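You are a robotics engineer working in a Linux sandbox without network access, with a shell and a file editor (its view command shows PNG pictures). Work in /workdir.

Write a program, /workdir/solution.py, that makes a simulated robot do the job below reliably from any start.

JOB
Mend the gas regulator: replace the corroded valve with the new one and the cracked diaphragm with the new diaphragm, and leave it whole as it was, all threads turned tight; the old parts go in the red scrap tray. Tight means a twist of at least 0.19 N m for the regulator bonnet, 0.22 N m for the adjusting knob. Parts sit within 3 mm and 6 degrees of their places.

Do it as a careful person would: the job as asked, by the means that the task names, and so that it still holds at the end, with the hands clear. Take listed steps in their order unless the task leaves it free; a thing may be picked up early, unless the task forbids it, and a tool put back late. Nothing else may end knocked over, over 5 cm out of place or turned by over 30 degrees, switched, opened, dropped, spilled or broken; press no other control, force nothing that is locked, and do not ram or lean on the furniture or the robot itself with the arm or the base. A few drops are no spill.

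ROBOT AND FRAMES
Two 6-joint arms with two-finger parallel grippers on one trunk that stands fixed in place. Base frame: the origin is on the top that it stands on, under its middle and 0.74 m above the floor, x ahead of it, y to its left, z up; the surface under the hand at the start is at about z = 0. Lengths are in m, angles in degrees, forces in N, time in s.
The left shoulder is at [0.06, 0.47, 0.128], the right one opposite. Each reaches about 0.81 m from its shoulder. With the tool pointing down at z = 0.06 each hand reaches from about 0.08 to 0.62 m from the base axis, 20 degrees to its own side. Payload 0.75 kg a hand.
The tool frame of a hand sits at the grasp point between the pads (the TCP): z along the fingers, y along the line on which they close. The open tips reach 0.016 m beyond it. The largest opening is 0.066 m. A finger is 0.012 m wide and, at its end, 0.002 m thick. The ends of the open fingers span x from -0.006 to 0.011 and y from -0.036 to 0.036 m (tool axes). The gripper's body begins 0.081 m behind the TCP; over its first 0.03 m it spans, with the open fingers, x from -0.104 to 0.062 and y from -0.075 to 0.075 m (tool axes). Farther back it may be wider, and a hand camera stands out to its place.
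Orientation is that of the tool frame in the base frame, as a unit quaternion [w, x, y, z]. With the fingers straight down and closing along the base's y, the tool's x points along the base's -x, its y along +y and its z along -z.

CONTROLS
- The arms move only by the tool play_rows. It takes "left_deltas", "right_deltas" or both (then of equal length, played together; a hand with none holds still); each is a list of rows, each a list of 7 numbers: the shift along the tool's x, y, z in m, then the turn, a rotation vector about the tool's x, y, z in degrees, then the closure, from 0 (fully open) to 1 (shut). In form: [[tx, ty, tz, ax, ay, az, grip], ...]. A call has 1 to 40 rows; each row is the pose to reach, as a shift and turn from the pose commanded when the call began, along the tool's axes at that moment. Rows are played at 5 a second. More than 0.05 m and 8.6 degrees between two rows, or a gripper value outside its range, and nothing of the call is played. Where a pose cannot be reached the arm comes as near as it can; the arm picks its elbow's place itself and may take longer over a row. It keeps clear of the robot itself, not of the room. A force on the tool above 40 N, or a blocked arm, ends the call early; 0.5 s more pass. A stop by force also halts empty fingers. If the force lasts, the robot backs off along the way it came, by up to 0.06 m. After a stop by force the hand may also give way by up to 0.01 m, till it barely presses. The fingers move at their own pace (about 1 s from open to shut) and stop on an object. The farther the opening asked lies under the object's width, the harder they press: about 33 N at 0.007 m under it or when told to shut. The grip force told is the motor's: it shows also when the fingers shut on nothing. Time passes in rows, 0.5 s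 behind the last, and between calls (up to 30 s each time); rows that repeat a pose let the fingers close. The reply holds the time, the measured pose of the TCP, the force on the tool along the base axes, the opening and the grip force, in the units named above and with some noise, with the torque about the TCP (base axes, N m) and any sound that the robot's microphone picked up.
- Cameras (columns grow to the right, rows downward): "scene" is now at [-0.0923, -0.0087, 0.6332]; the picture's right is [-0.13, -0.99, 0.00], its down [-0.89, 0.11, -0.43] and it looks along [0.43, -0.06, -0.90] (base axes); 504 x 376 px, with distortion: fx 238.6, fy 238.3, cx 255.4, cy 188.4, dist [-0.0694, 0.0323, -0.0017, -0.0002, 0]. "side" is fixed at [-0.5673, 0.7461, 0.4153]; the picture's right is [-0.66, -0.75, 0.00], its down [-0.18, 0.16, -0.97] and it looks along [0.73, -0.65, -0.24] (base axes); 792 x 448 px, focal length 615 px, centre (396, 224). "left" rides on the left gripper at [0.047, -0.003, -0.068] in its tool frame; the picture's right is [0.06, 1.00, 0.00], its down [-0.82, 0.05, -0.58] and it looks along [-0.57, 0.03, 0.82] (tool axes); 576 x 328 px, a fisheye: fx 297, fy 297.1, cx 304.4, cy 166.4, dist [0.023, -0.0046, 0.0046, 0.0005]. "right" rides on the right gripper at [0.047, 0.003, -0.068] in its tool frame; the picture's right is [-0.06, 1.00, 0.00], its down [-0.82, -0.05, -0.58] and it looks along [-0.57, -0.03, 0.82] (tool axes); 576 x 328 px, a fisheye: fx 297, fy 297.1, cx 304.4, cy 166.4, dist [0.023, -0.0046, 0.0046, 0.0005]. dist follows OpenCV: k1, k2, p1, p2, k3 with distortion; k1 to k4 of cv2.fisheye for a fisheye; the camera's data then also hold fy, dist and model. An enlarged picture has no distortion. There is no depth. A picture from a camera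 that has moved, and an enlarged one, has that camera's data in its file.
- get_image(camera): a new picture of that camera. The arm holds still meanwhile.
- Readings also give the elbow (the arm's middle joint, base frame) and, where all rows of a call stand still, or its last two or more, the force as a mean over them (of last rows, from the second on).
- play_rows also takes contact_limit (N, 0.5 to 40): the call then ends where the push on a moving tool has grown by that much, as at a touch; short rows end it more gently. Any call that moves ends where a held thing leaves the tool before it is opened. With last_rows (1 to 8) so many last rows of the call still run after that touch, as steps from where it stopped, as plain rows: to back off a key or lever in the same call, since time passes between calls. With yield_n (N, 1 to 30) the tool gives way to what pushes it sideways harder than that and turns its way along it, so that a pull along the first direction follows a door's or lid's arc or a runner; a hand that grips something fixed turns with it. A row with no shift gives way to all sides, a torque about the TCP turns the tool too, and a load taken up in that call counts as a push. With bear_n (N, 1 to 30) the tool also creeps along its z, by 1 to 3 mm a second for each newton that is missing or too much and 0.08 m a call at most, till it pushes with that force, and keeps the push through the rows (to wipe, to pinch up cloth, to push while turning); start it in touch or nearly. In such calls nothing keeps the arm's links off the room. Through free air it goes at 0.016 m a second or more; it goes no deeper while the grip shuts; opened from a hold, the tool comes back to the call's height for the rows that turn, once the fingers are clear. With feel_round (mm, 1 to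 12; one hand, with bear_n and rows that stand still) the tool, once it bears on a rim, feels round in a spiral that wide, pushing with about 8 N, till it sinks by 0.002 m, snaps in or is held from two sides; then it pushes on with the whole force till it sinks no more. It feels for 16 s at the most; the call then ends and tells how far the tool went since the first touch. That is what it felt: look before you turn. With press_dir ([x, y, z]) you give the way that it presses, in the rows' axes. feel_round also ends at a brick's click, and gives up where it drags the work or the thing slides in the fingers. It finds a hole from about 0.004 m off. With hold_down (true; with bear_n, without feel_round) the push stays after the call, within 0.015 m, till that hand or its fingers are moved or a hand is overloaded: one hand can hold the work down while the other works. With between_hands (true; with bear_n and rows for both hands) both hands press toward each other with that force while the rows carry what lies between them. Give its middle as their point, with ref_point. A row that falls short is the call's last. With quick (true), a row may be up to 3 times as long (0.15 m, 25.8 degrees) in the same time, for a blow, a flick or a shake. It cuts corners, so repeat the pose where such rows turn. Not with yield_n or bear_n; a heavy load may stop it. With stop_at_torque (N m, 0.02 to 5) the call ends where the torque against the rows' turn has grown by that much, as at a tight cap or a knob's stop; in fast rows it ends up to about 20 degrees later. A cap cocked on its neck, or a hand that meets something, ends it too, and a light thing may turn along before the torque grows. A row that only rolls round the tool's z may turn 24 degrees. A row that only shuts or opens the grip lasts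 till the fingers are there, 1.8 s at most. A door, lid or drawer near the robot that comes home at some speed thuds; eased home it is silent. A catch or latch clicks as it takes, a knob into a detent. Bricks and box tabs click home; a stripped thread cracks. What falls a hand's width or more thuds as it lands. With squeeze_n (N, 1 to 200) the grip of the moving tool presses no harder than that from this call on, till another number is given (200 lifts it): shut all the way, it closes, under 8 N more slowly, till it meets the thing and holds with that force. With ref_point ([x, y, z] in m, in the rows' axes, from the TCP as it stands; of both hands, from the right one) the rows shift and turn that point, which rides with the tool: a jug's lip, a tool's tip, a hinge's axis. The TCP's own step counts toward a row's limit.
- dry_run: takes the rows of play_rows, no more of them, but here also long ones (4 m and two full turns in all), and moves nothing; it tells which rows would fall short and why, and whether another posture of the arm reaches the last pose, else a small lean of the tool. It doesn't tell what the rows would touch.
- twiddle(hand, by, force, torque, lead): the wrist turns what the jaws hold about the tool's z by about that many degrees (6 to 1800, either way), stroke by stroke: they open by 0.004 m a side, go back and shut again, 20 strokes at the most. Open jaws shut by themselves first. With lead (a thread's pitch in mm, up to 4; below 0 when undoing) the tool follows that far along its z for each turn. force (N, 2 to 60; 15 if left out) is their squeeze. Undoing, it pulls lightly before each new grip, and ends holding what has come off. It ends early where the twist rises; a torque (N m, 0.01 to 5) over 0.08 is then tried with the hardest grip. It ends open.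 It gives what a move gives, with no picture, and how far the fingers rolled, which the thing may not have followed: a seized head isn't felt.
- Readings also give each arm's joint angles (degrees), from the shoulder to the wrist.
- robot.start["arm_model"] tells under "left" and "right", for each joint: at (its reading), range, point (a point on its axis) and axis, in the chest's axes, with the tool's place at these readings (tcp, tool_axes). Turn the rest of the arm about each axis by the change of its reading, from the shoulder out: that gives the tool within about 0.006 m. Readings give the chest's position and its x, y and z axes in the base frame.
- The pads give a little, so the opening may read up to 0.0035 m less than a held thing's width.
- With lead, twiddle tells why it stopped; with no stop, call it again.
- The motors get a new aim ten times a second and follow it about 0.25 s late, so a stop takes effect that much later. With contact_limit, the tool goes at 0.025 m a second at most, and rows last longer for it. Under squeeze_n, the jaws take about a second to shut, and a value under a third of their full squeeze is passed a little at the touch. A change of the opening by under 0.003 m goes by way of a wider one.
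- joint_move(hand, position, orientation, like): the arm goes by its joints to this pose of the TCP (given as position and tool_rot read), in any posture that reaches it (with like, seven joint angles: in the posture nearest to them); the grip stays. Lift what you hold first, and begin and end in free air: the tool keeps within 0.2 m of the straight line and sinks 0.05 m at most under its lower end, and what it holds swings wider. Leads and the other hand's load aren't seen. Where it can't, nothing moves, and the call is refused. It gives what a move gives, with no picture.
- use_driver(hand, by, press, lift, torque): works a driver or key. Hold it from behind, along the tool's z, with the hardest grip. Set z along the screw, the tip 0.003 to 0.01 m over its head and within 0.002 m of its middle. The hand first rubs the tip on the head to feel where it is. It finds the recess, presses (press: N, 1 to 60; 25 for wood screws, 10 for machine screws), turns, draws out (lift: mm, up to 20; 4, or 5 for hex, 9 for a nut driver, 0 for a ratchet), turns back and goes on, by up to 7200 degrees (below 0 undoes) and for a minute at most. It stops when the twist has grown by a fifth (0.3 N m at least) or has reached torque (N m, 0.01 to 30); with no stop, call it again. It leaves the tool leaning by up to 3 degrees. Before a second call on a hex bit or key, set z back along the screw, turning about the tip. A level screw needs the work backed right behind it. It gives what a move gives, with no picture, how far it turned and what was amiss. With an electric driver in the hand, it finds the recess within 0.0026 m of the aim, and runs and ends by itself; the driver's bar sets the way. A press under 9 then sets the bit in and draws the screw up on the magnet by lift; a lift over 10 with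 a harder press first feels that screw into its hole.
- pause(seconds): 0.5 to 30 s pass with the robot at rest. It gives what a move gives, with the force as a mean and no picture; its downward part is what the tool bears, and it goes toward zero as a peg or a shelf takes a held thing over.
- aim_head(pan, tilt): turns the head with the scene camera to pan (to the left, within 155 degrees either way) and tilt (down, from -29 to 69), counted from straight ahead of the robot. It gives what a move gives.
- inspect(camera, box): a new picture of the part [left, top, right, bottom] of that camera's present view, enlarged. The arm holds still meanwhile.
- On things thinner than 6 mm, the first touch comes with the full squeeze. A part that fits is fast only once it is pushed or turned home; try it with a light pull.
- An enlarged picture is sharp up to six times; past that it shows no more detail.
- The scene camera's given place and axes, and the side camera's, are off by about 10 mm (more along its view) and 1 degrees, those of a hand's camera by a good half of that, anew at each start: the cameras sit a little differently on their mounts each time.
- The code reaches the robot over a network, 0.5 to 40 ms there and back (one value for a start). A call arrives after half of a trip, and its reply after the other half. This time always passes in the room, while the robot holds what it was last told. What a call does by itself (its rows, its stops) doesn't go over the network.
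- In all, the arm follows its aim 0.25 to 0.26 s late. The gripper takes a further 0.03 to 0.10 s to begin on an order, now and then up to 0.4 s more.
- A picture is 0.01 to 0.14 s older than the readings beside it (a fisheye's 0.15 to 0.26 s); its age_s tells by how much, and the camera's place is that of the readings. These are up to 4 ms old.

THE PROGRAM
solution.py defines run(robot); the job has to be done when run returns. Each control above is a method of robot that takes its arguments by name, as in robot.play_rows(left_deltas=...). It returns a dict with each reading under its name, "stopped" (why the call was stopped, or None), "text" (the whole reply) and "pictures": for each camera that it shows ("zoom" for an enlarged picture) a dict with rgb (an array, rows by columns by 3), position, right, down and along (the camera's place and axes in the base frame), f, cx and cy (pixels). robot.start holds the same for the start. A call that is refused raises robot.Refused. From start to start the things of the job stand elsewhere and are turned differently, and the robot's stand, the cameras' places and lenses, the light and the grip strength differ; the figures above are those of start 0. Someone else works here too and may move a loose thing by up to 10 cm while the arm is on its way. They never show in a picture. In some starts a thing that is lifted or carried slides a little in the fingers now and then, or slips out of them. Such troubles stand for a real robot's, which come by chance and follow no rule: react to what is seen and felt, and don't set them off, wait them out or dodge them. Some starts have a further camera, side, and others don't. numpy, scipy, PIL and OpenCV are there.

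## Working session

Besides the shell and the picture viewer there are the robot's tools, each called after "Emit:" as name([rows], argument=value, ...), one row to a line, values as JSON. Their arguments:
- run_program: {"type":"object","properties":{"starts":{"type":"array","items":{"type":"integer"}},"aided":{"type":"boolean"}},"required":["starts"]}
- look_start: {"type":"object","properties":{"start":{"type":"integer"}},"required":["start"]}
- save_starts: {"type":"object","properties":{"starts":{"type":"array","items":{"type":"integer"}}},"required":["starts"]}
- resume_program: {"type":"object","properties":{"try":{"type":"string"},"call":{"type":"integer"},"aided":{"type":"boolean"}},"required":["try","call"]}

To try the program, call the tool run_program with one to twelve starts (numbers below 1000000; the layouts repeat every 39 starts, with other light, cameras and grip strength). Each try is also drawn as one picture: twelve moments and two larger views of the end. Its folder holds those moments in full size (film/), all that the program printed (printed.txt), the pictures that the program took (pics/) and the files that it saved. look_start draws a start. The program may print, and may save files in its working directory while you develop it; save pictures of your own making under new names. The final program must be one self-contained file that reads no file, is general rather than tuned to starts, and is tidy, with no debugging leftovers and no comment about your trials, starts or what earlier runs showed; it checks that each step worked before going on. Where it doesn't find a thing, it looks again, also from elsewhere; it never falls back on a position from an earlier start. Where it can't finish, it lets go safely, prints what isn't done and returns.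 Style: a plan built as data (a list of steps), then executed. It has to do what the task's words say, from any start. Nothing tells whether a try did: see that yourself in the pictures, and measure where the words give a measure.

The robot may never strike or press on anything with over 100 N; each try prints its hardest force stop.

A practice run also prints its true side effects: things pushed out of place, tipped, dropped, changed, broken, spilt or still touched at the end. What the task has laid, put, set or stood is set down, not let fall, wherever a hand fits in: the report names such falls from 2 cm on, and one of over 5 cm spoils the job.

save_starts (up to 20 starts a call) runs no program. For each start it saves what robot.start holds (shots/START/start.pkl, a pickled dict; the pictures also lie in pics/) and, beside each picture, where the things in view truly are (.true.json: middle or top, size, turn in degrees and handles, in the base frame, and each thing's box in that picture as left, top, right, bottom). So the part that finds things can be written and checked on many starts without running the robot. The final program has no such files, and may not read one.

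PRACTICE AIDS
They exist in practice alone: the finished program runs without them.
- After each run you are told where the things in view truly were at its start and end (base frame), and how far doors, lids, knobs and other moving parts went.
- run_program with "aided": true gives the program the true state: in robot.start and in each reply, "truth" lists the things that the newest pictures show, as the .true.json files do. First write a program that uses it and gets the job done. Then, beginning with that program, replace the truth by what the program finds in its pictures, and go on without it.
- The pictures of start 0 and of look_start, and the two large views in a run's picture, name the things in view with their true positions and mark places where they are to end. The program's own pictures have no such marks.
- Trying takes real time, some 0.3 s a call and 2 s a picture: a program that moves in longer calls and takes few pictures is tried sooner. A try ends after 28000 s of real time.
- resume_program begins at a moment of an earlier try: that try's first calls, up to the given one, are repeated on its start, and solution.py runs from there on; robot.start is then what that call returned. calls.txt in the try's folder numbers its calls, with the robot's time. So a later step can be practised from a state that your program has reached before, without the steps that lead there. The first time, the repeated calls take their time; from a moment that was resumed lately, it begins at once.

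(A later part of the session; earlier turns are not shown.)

```bash
cd /workdir && cat src/a_base.py src/b_arm.py
```

```text
import math
from contextlib import suppress
from dataclasses import dataclass, replace
from functools import cached_property
from itertools import combinations, pairwise

import cv2
import numpy as np
from scipy import ndimage
from scipy.optimize import least_squares
from scipy.spatial.distance import cdist
from scipy.spatial.transform import Rotation

MM = 0.001
UP = np.array([0.0, 0.0, 1.0])


class Failed(Exception):
    """A step that cannot be finished."""


class Mishap(Exception):
    """Something that another attempt may put right."""


class Moved(Mishap):
    """One of the large things is no longer where it was seen."""


# ---------------------------------------------------------------- geometry

def unit(v):
    v = np.asarray(v, float)
    return v / np.maximum(np.linalg.norm(v, axis=-1, keepdims=True), 1e-12)


def norm(v):
    return float(np.linalg.norm(v))


def turn(vector):
    """Rotation matrix of a rotation vector in degrees."""
    return Rotation.from_rotvec(np.radians(vector)).as_matrix()


def turn_of(matrix):
    """Rotation vector, in degrees, of a rotation matrix."""
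    return np.degrees(Rotation.from_matrix(matrix).as_rotvec())


def angle(a, b):
    return math.degrees(math.acos(np.clip(unit(a) @ unit(b), -1, 1)))


def wrap(degrees, period=360.0):
    return (degrees + period / 2) % period - period / 2


def heading(v):
    return math.degrees(math.atan2(v[1], v[0]))


def toward(degrees):
    return np.array([math.cos(math.radians(degrees)), math.sin(math.radians(degrees)), 0.0])


def at(point, z):
    return np.array([point[0], point[1], z])


def circles(rims, count):
    """Points on level circles round the z axis, each given by its radius and height."""
    return np.array([r * toward(360 * k / count) + z * UP for r, z in rims for k in range(count)])


def lattice(*spans):
    return np.stack(np.meshgrid(*spans, indexing="ij"), -1).reshape(-1, len(spans))


def swing(a, b):
    """The shortest rotation that takes direction a to direction b."""
    across = np.cross(a, b)
    if norm(across) < 1e-9:
        across = np.cross(a, [0.6, 0.8, 0.01])
    return turn(unit(across) * angle(a, b))


def pointing(yaw, lean=0.0):
    """Fingers down, the camera looking toward yaw; lean swings the fingertips toward yaw."""
    return turn([0, 0, yaw]) @ turn([0, -lean, 0]) @ np.diag([-1.0, 1.0, -1.0])


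def rot_y(a):
    c, s = math.cos(a), math.sin(a)
    return np.array([[c, 0, s], [0, 1, 0], [-s, 0, c]])


def rot_z(a):
    c, s = math.cos(a), math.sin(a)
    return np.array([[c, -s, 0], [s, c, 0], [0, 0, 1]])


class Pose:
    def __init__(self, origin, axes=None):
        self.origin = np.array(origin, float)
        self.axes = np.eye(3) if axes is None else axes

    @property
    def axis(self):
        return self.axes[:, 2]

    @property
    def tilt(self):
        return angle(self.axis, UP)

    def out(self, points):
        return np.asarray(points) @ self.axes.T + self.origin

    def into(self, points):
        return (np.asarray(points) - self.origin) @ self.axes

    def carry(self, other):
        return Pose(self.out(other.origin), self.axes @ other.axes)

    def relate(self, other):
        return Pose(self.into(other.origin), self.axes.T @ other.axes)

    def shifted(self, shift):
        return Pose(self.origin + shift, self.axes)

    def turned(self, rotation, about):
        return Pose(about + rotation @ (self.origin - about), rotation @ self.axes)


# ---------------------------------------------------------------- the arms

UPPER_ARM = np.array([0.05955, 0.0, 0.3])
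FOREARM, HAND = 0.3, 0.19974
TIP = 0.016
PAD = np.array([3.65 * MM, 0.0, TIP])
OPENING = 0.066
JOINT_RANGE = np.radians([[-170, -100, 12, -120, -100, -172], [170, 68, 165, 120, 121, 172]])
DEAD_BAND = np.radians([0.26, 0.46, 0.38, 0.11, 0.02, 0.32])
# What a short step may miss by, in place and in turn, and what it costs to move each joint through its friction.
NUDGE_SLACK = np.r_[np.array([0.3, 0.3, 1.0]) * MM, np.radians([0.7, 0.7, 1.5])]
RELUCTANCE = np.array([0.7, 1.4, 1.4, 0.0, 0.0, 0.5])
AIM_JITTER = np.r_[[0.5 * MM] * 3, np.radians([0.06] * 3)]
MOUNT_AXES = {
    "right": [[-0.0591, -0.816, -0.5751], [0.9983, -0.0484, -0.0339], [-0.0002, -0.5761, 0.8174]],
    "left": [[0.062, -0.8164, -0.5742], [0.9981, 0.0509, 0.0354], [0.0003, -0.5753, 0.8179]],
}
# Errors of an arm: six joint zeros, the shift and the turn of its camera's mount, the length of its hand, the tilt of its foot.
ERROR_SPREAD = np.r_[np.radians([1.5, 1.5, 1.5, 3, 3, 5]), [5 * MM] * 3, np.radians([0.7] * 3), 2 * MM, np.radians([0.4] * 2)]


class Chain:
    """Kinematics of one arm, with its errors."""

    def __init__(self, hand):
        self.hand = hand
        self.side = 1 if hand == "right" else -1
        self.shoulder = np.array([0.06, -0.47 * self.side, 0.128])
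        self.nominal_mount = Pose([0.04707, 0.0028 * self.side, -0.0684], Rotation.from_matrix(MOUNT_AXES[hand]).as_matrix())
        self.set_errors(0 * ERROR_SPREAD)

    def set_errors(self, errors):
        self.zeros, self.longer = errors[:6], errors[12]
        self.foot = Pose([0, 0, 0]).turned(turn(np.degrees([*errors[13:], 0])), self.shoulder)
        self.mount = Pose(self.nominal_mount.origin + errors[6:9], turn(np.degrees(errors[9:12])) @ self.nominal_mount.axes)

    def links(self, q):
        """TCP, tool axes, joint axes and points on them at the joint angles q."""
        s = self.side
        waist = rot_z(s * q[0])
        upper = waist @ rot_y(q[1])
        elbow = self.shoulder + upper @ UPPER_ARM
        fore = upper @ rot_y(q[2])
        wrist = elbow + FOREARM * fore[:, 2]
        rolled = fore @ rot_z(s * q[3])
        tool = rolled @ rot_y(q[4]) @ rot_z(s * q[5])
        axes = np.array([s * UP, waist[:, 1], waist[:, 1], s * fore[:, 2], rolled[:, 1], s * tool[:, 2]])
        points = np.array([self.shoulder, self.shoulder, elbow, wrist, wrist, wrist])
        return wrist + HAND * tool[:, 2], tool, axes, points

    def jacobian(self, q):
        tcp, _, axes, points = self.links(q)
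        return np.vstack([np.cross(axes, tcp - points).T, axes.T])

    def tool_at(self, q):
        """True pose of the tool at the joint readings q."""
        tcp, tool = self.links(q + self.zeros)[:2]
        return self.foot.carry(Pose(tcp + self.longer * tool[:, 2], tool))

    def solve(self, pose):
        """Joint readings that truly give this pose of the tool, or None where there are none."""
        s, pose = self.side, self.foot.relate(pose)
        wrist = pose.origin - (HAND + self.longer) * pose.axis - self.shoulder
        upper, span = norm(UPPER_ARM), norm(wrist)
        bend = (span ** 2 - upper ** 2 - FOREARM ** 2) / (2 * upper * FOREARM)
        if abs(bend) >= math.cos(math.radians(12)):
            return None
        bend, offset = math.acos(bend), math.atan2(UPPER_ARM[0], UPPER_ARM[2])
        q0 = s * math.atan2(wrist[1], wrist[0])
        q1 = (math.atan2(norm(wrist[:2]), wrist[2]) - offset
              - math.atan2(FOREARM * math.sin(bend), upper + FOREARM * math.cos(bend)))
        q2 = bend + offset
        rest = (rot_z(s * q0) @ rot_y(q1 + q2)).T @ pose.axes
        q = np.array([q0, q1, q2, s * math.atan2(rest[1, 2], rest[0, 2]), math.acos(np.clip(rest[2, 2], -1, 1)),
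                      s * math.atan2(rest[2, 1], -rest[2, 0])]) - self.zeros
        q[5] = wrap(q[5], 2 * math.pi)
        return q if np.all((JOINT_RANGE[0] < q) & (q < JOINT_RANGE[1])) else None

    def sag(self, q):
        """How far each motor's aim has to lead its joint to bear the arm's weight."""
        _, tool, axes, points = self.links(q)
        shoulder, elbow, wrist = points[1:4]
        places = np.array([shoulder + 0.68 * (elbow - shoulder), elbow + 0.62 * (wrist - elbow), wrist + 0.1 * tool[:, 2]])
        borne = 9.81 * np.array([0.8, 0.73, 0.8]) * (np.arange(6)[:, None] <= [1, 2, 5])
        lever = borne @ places - borne.sum(1)[:, None] * points
        return np.radians([0, 0.17, 0.15, 0.5, 0.5, 0]) * (axes[:, 0] * lever[:, 1] - axes[:, 1] * lever[:, 0])

    def arc(self, first, last, step=0.03, degrees=6.5):
        """Joint readings from one posture to another, evenly spaced."""
        change = last - first
        rates = [self.jacobian(first + k * change) @ change for k in (0, 0.25, 0.5, 0.75, 1)]
        count = 1 + int(max(max(norm(rate[:3]) / step, math.degrees(norm(rate[3:])) / degrees) for rate in rates))
        return [first + change * k / count for k in range(1, count + 1)]

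    def line(self, first, end, step=0.01):
        """Joint readings along a straight line from a posture to a pose, or None where it leaves the arm's reach."""
        start = self.tool_at(first)
        shift, rotation = end.origin - start.origin, turn_of(end.axes @ start.axes.T)
        count = 1 + int(max(norm(shift) / step, norm(rotation) / 5))
        joints = [self.solve(Pose(start.origin + k * shift, turn(k * rotation) @ start.axes))
                  for k in np.arange(1, count + 1) / count]
        if any(q is None for q in joints) or np.abs(np.diff([first] + joints, axis=0)).max() > 0.5:
            return None
        return joints

    def raised(self, q, height):
        """A posture with the tool lifted to a height, and drawn in where the arm is too short for that."""
        tool = self.tool_at(q)
        if height <= tool.origin[2]:
            return q
        inward = unit(at(self.shoulder - tool.origin, 0))
        for drawn in np.arange(0, 0.2, 0.005):
            lifted = self.solve(Pose(at(tool.origin, height) + drawn * inward, tool.axes))
            if lifted is not None and lifted[2] > min(q[2], math.radians(35)) and np.abs(lifted - q)[3:].max() < 1.5:
                return lifted
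        return q

    def strain(self, q):
        """How awkward a posture is: stretched out, cramped, or near the end of a joint."""
        wrist = self.links(q)[3][3] - self.shoulder
        roll, bend, spin = np.degrees(np.abs(q[3:]))
        excess = [(norm(wrist) - 0.545) / 0.02, (0.26 - norm(wrist[:2])) / 0.02, (roll - 30) / 30, (30 - bend) / 10,
                  (bend - 110) / 6, (spin - 150) / 10]
        return float(np.maximum(excess, 0).sum())


class Arm(Chain):
    """One arm, moved in true coordinates. The motors' aim leads each joint by its sag and friction."""

    def __init__(self, robot, hand):
        super().__init__(hand)
        self.robot, self.other = robot, None
        self.read(robot.start)
        self.closure = float(np.clip(1 - self.width / OPENING, 0, 1))
        self.drift = np.zeros(6)
        self.aim = self.resting_aim

    def read(self, reply):
        name = self.hand + "_"
        q = np.radians(np.delete(reply[name + "joint angles"], 2))
        w, x, y, z = reply[name + "tool_rot"]
        tcp, tool = self.links(q)[:2]
        miss = np.r_[reply[name + "position"] - tcp,
                     Rotation.from_matrix(Rotation.from_quat([x, y, z, w]).as_matrix() @ tool.T).as_rotvec()]
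        weight = 1 / np.array([6e-5] * 3 + [8e-4] * 3)
        system = np.vstack([self.jacobian(q) * weight[:, None], np.eye(6) / 5e-4])
        self.q = q + np.linalg.lstsq(system, np.r_[miss * weight, np.zeros(6)], rcond=None)[0]
        self.width = reply[name + "width"]
        self.force = np.array(reply[name + "contact_force"])
        self.torque = np.array(reply[name + "ft_torque"])

    @property
    def tool(self):
        return self.tool_at(self.q)

    @property
    def camera(self):
        return self.tool.carry(self.mount)

    @property
    def resting_aim(self):
        """The aim in the middle of the joints' friction."""
        return self.q + self.sag(self.q) + self.drift

    @property
    def lead(self):
        """Where the aim stands within the joints' friction, from -1 to 1."""
        return np.clip((self.aim - self.resting_aim) / DEAD_BAND, -1, 1)

    def play(self, aims, closures=None):
        """Plays joint aims as rows, with more rows put in where a step is too long."""
        steps, last = [], self.aim
        for aim, closure in zip(aims, closures or [self.closure] * len(aims)):
            steps += [(between, closure) for between in self.arc(last, aim, 0.045, 8.3)]
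            last = aim
        for first in range(0, len(steps), 40):
            origin, frame = self.links(self.aim)[:2]
            rows = []
            for aim, closure in steps[first:first + 40]:
                tcp, tool = self.links(aim)[:2]
                rows.append([float(v) for v in (*frame.T @ (tcp - origin), *turn_of(frame.T @ tool), closure)])
            try:
                reply = self.robot.play_rows(**{self.hand + "_deltas": rows})
            except self.robot.Refused as refusal:
                raise Mishap(f"the {self.hand} arm refused a move: {refusal}") from None
            self.read(reply)
            self.other.read(reply)
            self.aim, self.closure = aim, closure
            if reply["stopped"]:
                self.aim = self.resting_aim
                raise Mishap(f"the {self.hand} arm stopped: {reply['stopped']}")

    def follow(self, joints, hold=3, free=True):
        """Moves through joint readings, and rests there for some rows."""
        if any(q is None for q in joints):
            raise Mishap(f"the way leaves the reach of the {self.hand} arm")
        before = last = self.q
        lead, aims = self.lead, []
        for q in joints:
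            lead = np.clip(lead + 12 * (q - last) / DEAD_BAND, -1, 1)
            aims.append(q + self.sag(q) + self.drift + lead * DEAD_BAND)
            last = q
        self.play(aims + aims[-1:] * hold)
        if free:
            self.learn(before, lead)

    def learn(self, before, lead):
        """In free air, a joint that has moved rests at the edge of its friction. That shows how the aim has drifted."""
        slack = self.aim - self.q - self.sag(self.q)
        moved = (np.abs(lead) > 0.9) & (np.abs(self.q - before) > np.radians(0.05)) | (DEAD_BAND < np.radians(0.05))
        jitter = np.linalg.inv(self.jacobian(self.q)) * AIM_JITTER
        linked = (jitter @ jitter.T + np.eye(6) * np.radians(0.04) ** 2)[:, moved]
        gain = linked @ np.linalg.inv(linked[moved] + np.eye(moved.sum()) * np.radians(0.03) ** 2)
        drift = self.drift + gain @ (slack - lead * DEAD_BAND - self.drift)[moved]
        self.drift = np.clip(drift, slack - DEAD_BAND, slack + DEAD_BAND)

    def move(self, pose, step=0.01):
        joints = self.line(self.q, pose, step)
        if joints is None:
            raise Mishap(f"the {self.hand} arm cannot reach {np.round(pose.origin, 3)}")
        self.follow(joints)

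    def nudge(self, pose):
        """One short step. Joints that stick stay put where the wrist can do their part, above all if they had to turn back."""
        before, tool = self.q, self.tool
        miss = np.r_[pose.origin - tool.origin, np.radians(turn_of(pose.axes @ tool.axes.T))]
        if norm(miss[:3]) > 0.012 or norm(miss[3:]) > 0.07:
            return self.move(pose)
        jacobian, miss = self.jacobian(before + self.zeros) / NUDGE_SLACK[:, None], miss / NUDGE_SLACK
        options = []
        for moving in lattice([0, 1], [0, 1], [0, 1], [1], [1], [0, 1]):
            step = moving * np.linalg.lstsq(jacobian * moving, miss, rcond=None)[0]
            options.append((norm(jacobian @ step - miss) ** 2 + RELUCTANCE @ (moving * (1.2 - self.lead * np.sign(step))), step))
        step = min(options, key=lambda option: option[0])[1]
        lead = np.where(step, np.sign(step), self.lead)
        self.play([before + step + self.sag(before + step) + self.drift + lead * DEAD_BAND] * 3)
        self.learn(before, lead * ((self.q - before) * step > 0))

    def creep(self, pose, within=0.6 * MM, step=4 * MM):
        """Goes straight up or down to a pose in short steps, each set right sideways. Tells whether it got there."""
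        way = np.sign(pose.origin[2] - self.tool.origin[2])
        force, corrections = None, 0
        for _ in range(80):
            miss = pose.origin - self.tool.origin
            if corrections < 4 and (norm(miss[:2]) > within or norm(turn_of(pose.axes @ self.tool.axes.T)) > 3):
                self.nudge(pose.shifted(-miss[2] * UP))
                corrections += 1
                continue
            if way * miss[2] < max(within, 0.8 * MM):
                return True
            drift, corrections = self.drift, 0
            height = self.tool.origin[2] + way * np.clip(way * miss[2], 1.5 * MM, step)
            self.nudge(Pose(at(pose.origin, height), pose.axes))
            if force is None or way * (height - self.tool.origin[2]) < 0.8 * MM:
                force = self.force[2]
            elif way * (force - self.force[2]) > 5:
                self.drift = drift
                return False
        return False

    def settle(self, pose):
        """Creeps to a pose, and back where it has gone past. Tells whether it got there."""
        return all(self.creep(pose, 1.2 * MM, 8 * MM) for _ in range(4))

    def open_to(self, width):
        """Opens or shuts the fingers, with the arm at rest."""
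        closure, aim = float(np.clip(1 - width / OPENING, 0, 1)), self.resting_aim
        self.play([aim] * 3, [self.closure, closure, closure])
```

```bash
cd /workdir && cat src/j_work.py src/k_plan.py
```

```text
# ---------------------------------------------------------------- the work

# Poses of the right tool as x, y, z, yaw and lean; the left one mirrors them.
HOME = (0.33, -0.42, 0.25, 10, 0)
SURVEY = [(0.22, -0.22, 0.24, 60, 0), (0.30, -0.28, 0.22, 150, -15), (0.30, -0.10, 0.22, 170, 10), (0.24, -0.02, 0.22, 95, 25),
          (0.30, -0.12, 0.22, 100, -20), (0.32, -0.25, 0.20, 125, 25), (0.20, -0.08, 0.22, 20, 15), (0.22, -0.16, 0.22, -30, -15),
          (0.25, -0.20, 0.22, -70, 15), (0.24, -0.06, 0.22, 60, -5)]
PITCH, THREAD_TURNS = 1.5 * MM, 3.3
BARREL, KNOB = (0.109, 0.0434), (0.138, 0.036)      # heights and widths of the grips for turning
EMPTY = 0.006                                       # shut fingers that are closer than this hold nothing


def posture(arm, x, y, z, yaw, lean):
    return arm.solve(Pose([x, y * arm.side, z], pointing(yaw * arm.side, lean)))


class Mechanic:
    def __init__(self, robot):
        self.arms = right, left = Arm(robot, "right"), Arm(robot, "left")
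        right.other, left.other = left, right
        self.eyes, self.bench = Eyes(robot), Bench()
        self.planner = Planner(self.bench, self.arms)
        self.bonnet = self.bench.parts["bonnet"]
        self.load, self.busy = None, None

    # ------------------------------------------------------------ getting about

    def travel(self, arm, goal, width=None):
        """Brings an arm to a posture, the other one having gone home."""
        if goal is None:
            raise Mishap(f"the {arm.hand} arm does not reach that far")
        if self.busy is arm.other:
            self.go_home()
        self.busy = arm
        if width is not None and abs(arm.width - width) > 2 * MM:
            arm.open_to(width)
        arm.follow(self.planner.route(arm, goal, self.load))

    def go_home(self):
        if self.busy:
            self.travel(self.busy, posture(self.busy, *HOME))
            self.busy = None

    # ------------------------------------------------------------ looking

    def calibrate(self):
        """Lets all cameras look at the table from many sides, and so finds where they and the hands truly are."""
        for arm in self.arms:
            arm.open_to(OPENING)
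            arm.follow(arm.arc(arm.q, posture(arm, *HOME)))
        views = [(picture, None, None) for picture in self.eyes.tiles()]
        self.eyes.learn_table(None, [view[0] for view in views])
        fingertips = []
        for arm in self.arms:
            pictures = []
            for place in SURVEY:
                arm.follow(arm.arc(arm.q, posture(arm, *place)))
                pictures.append(self.eyes.take(arm, WIDE_BOX))
                views.append((pictures[-1], arm, arm.q))
            arm.follow(arm.arc(arm.q, posture(arm, *HOME)))
            self.eyes.learn_table(arm, pictures)
            fingertips.append((arm, find_fingertips(pictures, arm)))
        correction, marks = calibrate(self.arms, views, [pair for pair in fingertips if pair[1] is not None])
        self.eyes.scene = self.eyes.scene.carry(correction)
        if np.median(marks) < 40:
            raise Failed("the cameras do not agree on the table")

    def survey(self):
        """Finds the large things with the scene camera."""
        self.go_home()
        whole = self.eyes.glance(None, np.array([0.3, 0.0, 0.0]), 1.0)
        for fixture in self.bench.fixtures:
            yaws, fit = (-4, 0, 4, 176, 180, 184) if fixture is self.bench.regulator else (-4, 0, 4), Fit(None)
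            for near in spot_fixture(fixture, whole):
                picture = self.eyes.glance(None, near.origin, 3.2 * MM * max(fixture.half_sides))
                fit = max(fit, fit_fixture(fixture, picture, near, 0.025, yaws))
                if fit.score > RECOGNISED:
                    break
            if fit.score > 0.7 * RECOGNISED:
                self.bench.move(fixture, fit.pose)
            elif fixture.pose is None:
                raise Mishap(f"the {fixture.name} is not in sight")

    def look(self, arm, point, size):
        """A picture from a hand. Near the regulator it measures that anew."""
        regulator = self.bench.regulator
        near = norm((point - regulator.pose.origin)[:2]) < 0.03
        if near:
            rim = regulator.pose.out(0.06 * UP)
            point, size = (point + rim) / 2, max(size, 0.11) + norm(point - rim) / 2
        picture = self.eyes.glance(arm, point, size)
        if near:
            held = [(self.load.part.shape, self.load.seen)] if self.load else []
            fit = fit_fixture(regulator, picture, regulator.pose, 0.006, others=self.bench.solids(regulator, point) + held)
            if fit.score < 0.22:
                raise Moved("the regulator is not where it was")
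            if fit.score > RECOGNISED:
                self.bench.move(regulator, fit.pose)
        return picture

    def look_at(self, arm, part):
        """Measures a part that is expected before a hand. If it is not there, it counts as lost."""
        picture = self.look(arm, part.centre, 0.07 + 0.8 * part.shape.height)
        fit = recognise_lying(part, picture, [part.pose], 0.012, self.bench)
        if fit.score < CLEAR:
            fit = max(fit, recognise_lying(part, picture, resting_poses(part, part.centre, part.floor(part.pose)), 0.025, self.bench))
        if fit.score < RECOGNISED:
            part.lose(part.pose)
            raise Mishap(f"the {part.name} is not where it was")
        part.pose = fit.pose

    def look_at_load(self):
        """Measures how the part sits in the fingers."""
        load, part, tool = self.load, self.load.part, self.load.arm.tool
        if load.arm.width < EMPTY:
            raise Mishap(f"the {part.name} has slipped out of the fingers")
        picture = self.look(load.arm, load.seen.out(part.shape.middle), 0.07 + 0.8 * part.shape.height)
        fit = recognise_held(part, picture, load.seen, tool, self.bench)
        if fit.score < 0.7 * RECOGNISED:
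            raise Mishap(f"the {part.name} is not clearly seen in the hand")
        load.pose = tool.relate(fit.pose)

    def overviews(self):
        """Sets of pictures in which to seek a part, ever more thorough, and how many places in each deserve a close look."""
        for budget in (1, 4):
            if self.busy:
                yield [self.eyes.take(self.busy, WIDE_BOX)], 1
            self.survey()
            yield self.eyes.tiles(), budget
        for arm in self.arms:
            pictures = []
            for place in SURVEY:
                self.travel(arm, posture(arm, *place), OPENING)
                pictures.append(self.eyes.take(arm, WIDE_BOX))
            yield pictures, 5

    def find(self, part):
        """Looks where a part was last, or would have fallen; then at the best patches of its colour."""
        if part.supposed:
            spot = part.supposed.out(part.shape.middle)
            floor = self.bench.top_under(part, spot, 0.2)
            if self.examine(part, at(spot, floor + part.shape.height / 2), floor):
                return
        for pictures, budget in self.overviews():
            spots = sorted((spot for picture in pictures for spot in spot_part(part, picture, self.bench)), key=lambda s: -s[0])
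            examined = []
            for clearness, spot, floor in spots:
                if len(examined) == budget or clearness < (0.15 if len(pictures) == 1 else 0):
                    break
                if all(norm(spot - other) > 0.025 for other in examined):
                    examined.append(spot)
                    if self.examine(part, spot, floor):
                        return
        raise Failed(f"the {part.name} is nowhere to be seen")

    def examine(self, part, spot, floor):
        """Looks for a part at a spot, and once more from another side if it is only glimpsed."""
        for _ in range(2):
            try:
                arm, pose = self.planner.viewpoint(spot, 0.15 + part.shape.height)
                self.travel(arm, arm.solve(pose), OPENING)
            except Mishap:
                return False
            picture = self.look(arm, spot, 0.09 + 0.8 * part.shape.height)
            seat = [self.bench.seat(part).shifted(part.thread * MM * UP)] if self.bench.in_cup(spot) else []
            fit = recognise_lying(part, picture, seat + resting_poses(part, spot, floor), 0.03, self.bench)
            if fit.score < GLIMPSED:
                return False
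            spot, floor = fit.pose.out(part.shape.middle), part.floor(fit.pose)
            if self.bench.in_cup(spot) and floor < (part.seat - 4) * MM:
                return False
            if fit.score > (1.15 * RECOGNISED if floor < 0.02 or self.bench.in_cup(spot) else CLEAR):
                part.pose = fit.pose
                return True
            self.planner.shunned.append(arm.tool)
        return False

    # ------------------------------------------------------------ handling parts

    def pick(self, part, goal):
        """Takes up a part or, where no hand can get at it, a part that is in its way."""
        way = self.planner.grasp(part, goal)
        if way is None:
            for other in self.bench.neighbours(part):
                if self.planner.grasp(other, "table"):
                    return self.pick(other, "table")
            part.lose(part.pose)
            raise Mishap(f"no hand can get at the {part.name}")
        arm, pose, rise, width = way
        planned, point = part.pose, part.pinch[0]
        self.travel(arm, arm.solve(pose.shifted(rise * UP)), width + FINGER_PLAY)
        self.look_at(arm, part)
        if norm(part.pinch[0] - point) > 0.006 or angle(part.pose.axis, planned.axis) > 8:
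            return
        pose = pose.shifted(part.pinch[0] - point)
        if not arm.settle(pose):
            raise Mishap(f"something is in the way to the {part.name}")
        arm.open_to(0)
        if not -0.006 < arm.width - width < 0.004:
            raise Mishap(f"the fingers have missed the {part.name}")
        if not self.lift(arm, part, rise):
            raise Mishap(f"the {part.name} does not come free")

    def lift(self, arm, part, rise):
        """Lifts the part in the fingers straight up from where it lay, and tells whether it came. If not, it is lowered again."""
        low, lying = arm.tool.shifted(arm.tool.into(part.centre)[1] * arm.tool.axes[:, 1]), part.pose
        self.load, part.pose, part.supposed = Load(arm, part, low.relate(lying), arm.width), None, None
        if not arm.creep(low.shifted(rise * UP), 1 * MM, 6 * MM):
            arm.creep(low, 1 * MM)
            self.load, part.pose = None, lying
            return False
        self.look_at_load()
        return True

    def put(self, goal):
        """Sets the load down at its goal or, where this grip cannot, upright and handy on the table."""
        load, arm, part = self.load, self.load.arm, self.load.part
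        cost, way = self.planner.set_down(load, goal)
        if goal != "table" and cost > DETOUR_COST:
            goal, (cost, way) = "table", self.planner.set_down(load, "table", goal)
        if way is None:
            raise Failed(f"there is no room to set the {part.name} down")
        pose, rise, place, yaw, tilt = way
        self.travel(arm, arm.solve(pose.shifted(rise * UP)))
        if goal == "tray":
            self.check_tray(arm)
        for _ in range(5):
            self.look_at_load()
            if goal == "seat":
                place = self.bench.places(part, goal)[0][1]
            pose = load.setting(place, yaw, tilt)
            miss = arm.tool.origin - pose.origin
            if goal == "seat" and miss[2] > 0.035:
                arm.creep(pose.shifted(0.019 * UP), 1 * MM, 6 * MM)
            elif angle(pose.axis, arm.tool.axis) > 4:
                arm.move(pose.shifted(miss[2] * UP))
            else:
                break
        if goal == "seat":
            arm.creep(pose.shifted(-0.5 * MM * UP))
            self.look_at_load()
            if not self.bench.seated(part, load.seen, 1.5):
                arm.creep(arm.tool.shifted((rise - load.seen.origin[2] + place[2]) * UP), 1 * MM)
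                raise Mishap(f"the {part.name} does not go into its seat")
        elif not arm.creep(pose.shifted(-0.5 * MM * UP), 2 * MM, 8 * MM) and arm.tool.origin[2] > pose.origin[2] + 0.005:
            arm.creep(arm.tool.shifted(0.015 * UP), 2 * MM, 8 * MM)
            raise Mishap(f"something lies where the {part.name} should go")
        self.release()
        self.look_at(arm, part)

    def check_tray(self, arm):
        tray = self.bench.tray
        picture = self.eyes.glance(arm, tray.pose.origin, 0.3)
        held = [(self.load.part.shape, self.load.seen)] if self.load else []
        fit = fit_fixture(tray, picture, tray.pose, 0.06, others=held)
        if fit.score < GLIMPSED or norm(fit.pose.origin - tray.pose.origin) > 0.005:
            raise Moved("the tray is not where it was")

    def release(self):
        """Opens the fingers and lifts them clear of the part."""
        load, arm, part = self.load, self.load.arm, self.load.part
        part.pose, self.load = load.seen, None
        arm.open_to(load.width + FINGER_PLAY + 2 * MM)
        top = part.pose.out(part.shape.rims)[:, 2].max()
        arm.follow(arm.arc(arm.q, arm.raised(arm.q, arm.tool.origin[2] + top + 0.014 - arm.tool.out(PAD)[2]), 0.008))

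    def recover(self, mishap):
        """After a mishap: sees whether the hand still has its load, and frees an empty one."""
        print(f"{mishap}; trying again")
        arm = self.busy
        if arm is None:
            return
        self.planner.shunned.append(arm.tool)
        if self.load:
            arm.open_to(0)
            self.load.width = arm.width
            if arm.width < EMPTY:
                self.load.part.lose(self.bench.fallen(self.load.part, self.load.seen))
                self.load = None
        if self.load is None:
            arm.open_to(max(arm.width + FINGER_PLAY, 0.03) if arm.closure > 0.9 else arm.width)
        if self.planner.room(arm, [arm.q], arm.width, self.load)[0] < 0.005:
            arm.follow(arm.arc(arm.q, arm.raised(arm.q, arm.tool.origin[2] + 0.025), 0.006))
        if isinstance(mishap, Moved):
            self.survey()

    def persist(self, advance, tries, what):
        """Repeats a move toward a goal, whatever comes between, until it reports the goal reached."""
        mishap, earlier = None, len(self.planner.shunned)
        for _ in range(tries):
            try:
                if mishap:
                    mishap, last = None, mishap
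                    self.recover(last)
                if advance():
                    del self.planner.shunned[earlier:]
                    return
            except Mishap as trouble:
                mishap = trouble
        raise Failed(what)

    # ------------------------------------------------------------ the steps of the plan

    def get_bearings(self):
        self.calibrate()
        self.persist(lambda: self.survey() or True, 3, "the regulator, the tray, the board and the leaflet are not all in sight")
        for part in self.bench.parts.values():
            if not part.name.startswith("new"):
                part.pose = self.bench.seat(part)

    def locate(self, name):
        part = self.bench.parts[name]
        self.persist(lambda: self.find(part) or True, 3, f"the {name} is not found")

    def bring(self, name, goal):
        part = self.bench.parts[name]

        def advance():
            if self.load:
                self.put(goal if self.load.part is part else "table")
            elif part.pose is None:
                self.find(part)
                below = [other for other in self.bench.parts.values() if other.pose and self.bench.lies(other, "seat")]
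                if goal == "seat" and below and not self.bench.in_cup(part.centre):
                    self.confirm(below[-1].name, "seat")
            elif not self.bench.lies(part, goal):
                self.pick(part, goal)
            return part.pose is not None and self.bench.lies(part, goal)

        self.persist(advance, 30, f"the {name} cannot be brought to the {goal}")

    def confirm(self, name, goal):
        """Looks whether a part still lies where it was brought, and brings it there again if not."""
        part = self.bench.parts[name]
        part.lose(part.pose)
        self.bring(name, goal)

    def rise(self):
        """How far the bonnet stands over its seat."""
        return self.bonnet.pose.origin[2] - self.bench.seat(self.bonnet).origin[2]

    def take_hold(self, grip, undoing):
        """Grips the bonnet or the knob where a stroke begins. Returns the arm, its tool's pose and the stroke's length."""
        bonnet, (height, width) = self.bonnet, grip
        self.bring("bonnet", "seat")
        arm, pose, span = self.planner.stroke(height + self.rise(), width + FINGER_PLAY)
        pose = spun(pose, -span) if undoing else pose
        if arm is self.busy and norm(arm.tool.out(TIP * UP) - pose.out(TIP * UP)) < 0.006:
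            arm.follow([arm.solve(spun(pose, a)) for a in self.way_back(arm, pose, span, undoing)])
        else:
            self.travel(arm, arm.solve(pose.shifted((CLEAR_OF_BONNET - pose.out(TIP * UP)[2]) * UP)), width + FINGER_PLAY)
            before = self.bench.regulator.pose.origin
            self.look_at(arm, bonnet)
            pose = pose.shifted(at(self.bench.regulator.pose.origin - before, 0))
        arm.creep(pose, 1 * MM, 8 * MM)
        arm.open_to(0)
        if abs(arm.width - width) > 0.006:
            raise Mishap("the fingers have missed the bonnet")
        return arm, arm.tool, span

    @staticmethod
    def way_back(arm, pose, span, undoing):
        angles = np.linspace(0, span if undoing else -span, 2 + int(span / 8))
        return angles[np.argmin([norm(turn_of(spun(pose, a).axes @ arm.tool.axes.T)) for a in angles])::-1]

    def unscrew(self):
        """Turns the bonnet off its thread by its barrel and lifts it off; the knob stays in it."""
        bonnet, turned = self.bonnet, 0.0

        def advance():
            nonlocal turned
            if turned > 360 * THREAD_TURNS and (self.load or bonnet.pose is None):
                return True
            arm, pose, span = self.take_hold(BARREL, True)
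            left = max(360 * THREAD_TURNS - turned, 0)
            angles = np.arange(0, min(span, left + 90), 7.5)
            arm.follow([arm.solve(spun(pose, a).shifted(min(a, left) / 360 * PITCH * UP)) for a in angles], free=False)
            turned += angles[-1]
            bonnet.pose = self.bench.seat(bonnet).shifted(min(turned / 360 * PITCH, bonnet.thread * MM) * UP)
            if turned > 360 * THREAD_TURNS and self.lift(arm, bonnet, CLEAR_OF_BONNET - arm.tool.out(TIP * UP)[2]):
                return True
            arm.open_to(BARREL[1] + FINGER_PLAY)
            return False

        self.persist(advance, 60, "the bonnet does not come off its thread")

    def tighten(self, name, torque):
        """Turns the bonnet or the knob in until it resists with a torque, and sees that the bonnet has come right down."""
        bonnet, grip = self.bonnet, {"bonnet": BARREL, "knob": KNOB}[name]

        def advance():
            arm, pose, span = self.take_hold(grip, False)
            turned, rise = 0.0, self.rise()
            while turned < span and (turned == 0 or arm.torque[2] < torque):
                if arm.torque[2] > 0.22:
                    steps = [0.8]
                else:
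                    steps = [7, 14, 21] if rise > 1 * MM and name == "bonnet" else [np.clip(turned / 3, 0.6, 5)]
                angles = np.minimum(turned + np.array(steps), span)
                arm.follow([arm.solve(spun(pose, -a).shifted(-(2 * MM + a / 360 * PITCH) * UP)) for a in angles], 0, free=False)
                turned, rise = angles[-1], rise - (angles[-1] - turned) / 360 * PITCH
            tight = arm.torque[2] >= torque
            bonnet.pose = self.bench.seat(bonnet).shifted(max(rise, 0) * UP)
            arm.open_to(grip[1] + FINGER_PLAY)
            if tight:
                arm.move(arm.tool.shifted((CLEAR_OF_BONNET - arm.tool.out(TIP * UP)[2]) * UP))
                self.look_at(arm, bonnet)
                if self.rise() > 1.6 * MM:
                    self.unscrew()
                    raise Mishap("the bonnet has jammed on its thread")
            return tight

        self.persist(advance, 60, f"the {name} does not get tight")

    def clear_hands(self):
        """Sets down whatever is still held and takes the arms out of the way."""
        self.persist(lambda: self.put("table") if self.load else self.go_home() or True, 6, "the hands cannot be taken away")


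# ---------------------------------------------------------------- the plan

PLAN = [
    ("find the cameras' places and the things", Mechanic.get_bearings),
    ("find the new valve", Mechanic.locate, "new valve"),
    ("find the new diaphragm", Mechanic.locate, "new diaphragm"),
    ("unscrew the bonnet", Mechanic.unscrew),
    ("lay the bonnet aside", Mechanic.bring, "bonnet", "table"),
    ("lay the button aside", Mechanic.bring, "button", "table"),
    ("lay the spring aside", Mechanic.bring, "spring", "table"),
    ("lay the ring aside", Mechanic.bring, "ring", "table"),
    ("scrap the cracked diaphragm", Mechanic.bring, "cracked diaphragm", "tray"),
    ("scrap the corroded valve", Mechanic.bring, "corroded valve", "tray"),
    ("fit the new valve", Mechanic.bring, "new valve", "seat"),
    ("fit the new diaphragm", Mechanic.bring, "new diaphragm", "seat"),
    ("put the ring back", Mechanic.bring, "ring", "seat"),
    ("put the spring back", Mechanic.bring, "spring", "seat"),
    ("put the button back", Mechanic.bring, "button", "seat"),
    ("put the bonnet back", Mechanic.bring, "bonnet", "seat"),
    ("tighten the bonnet", Mechanic.tighten, "bonnet", 0.45),
    ("tighten the knob", Mechanic.tighten, "knob", 0.42),
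    ("see that the cracked diaphragm is in the tray", Mechanic.confirm, "cracked diaphragm", "tray"),
    ("see that the corroded valve is in the tray", Mechanic.confirm, "corroded valve", "tray"),
    ("take the hands away", Mechanic.clear_hands),
]


def run(robot):
    mechanic = Mechanic(robot)
    for done, (_, step, *arguments) in enumerate(PLAN):
        try:
            step(mechanic, *arguments)
        except (Failed, Mishap) as reason:
            print(f"Stopped: {reason}. Not done: {', '.join(title for title, *_ in PLAN[done:])}.")
            with suppress(Failed):
                mechanic.clear_hands()
            return
```

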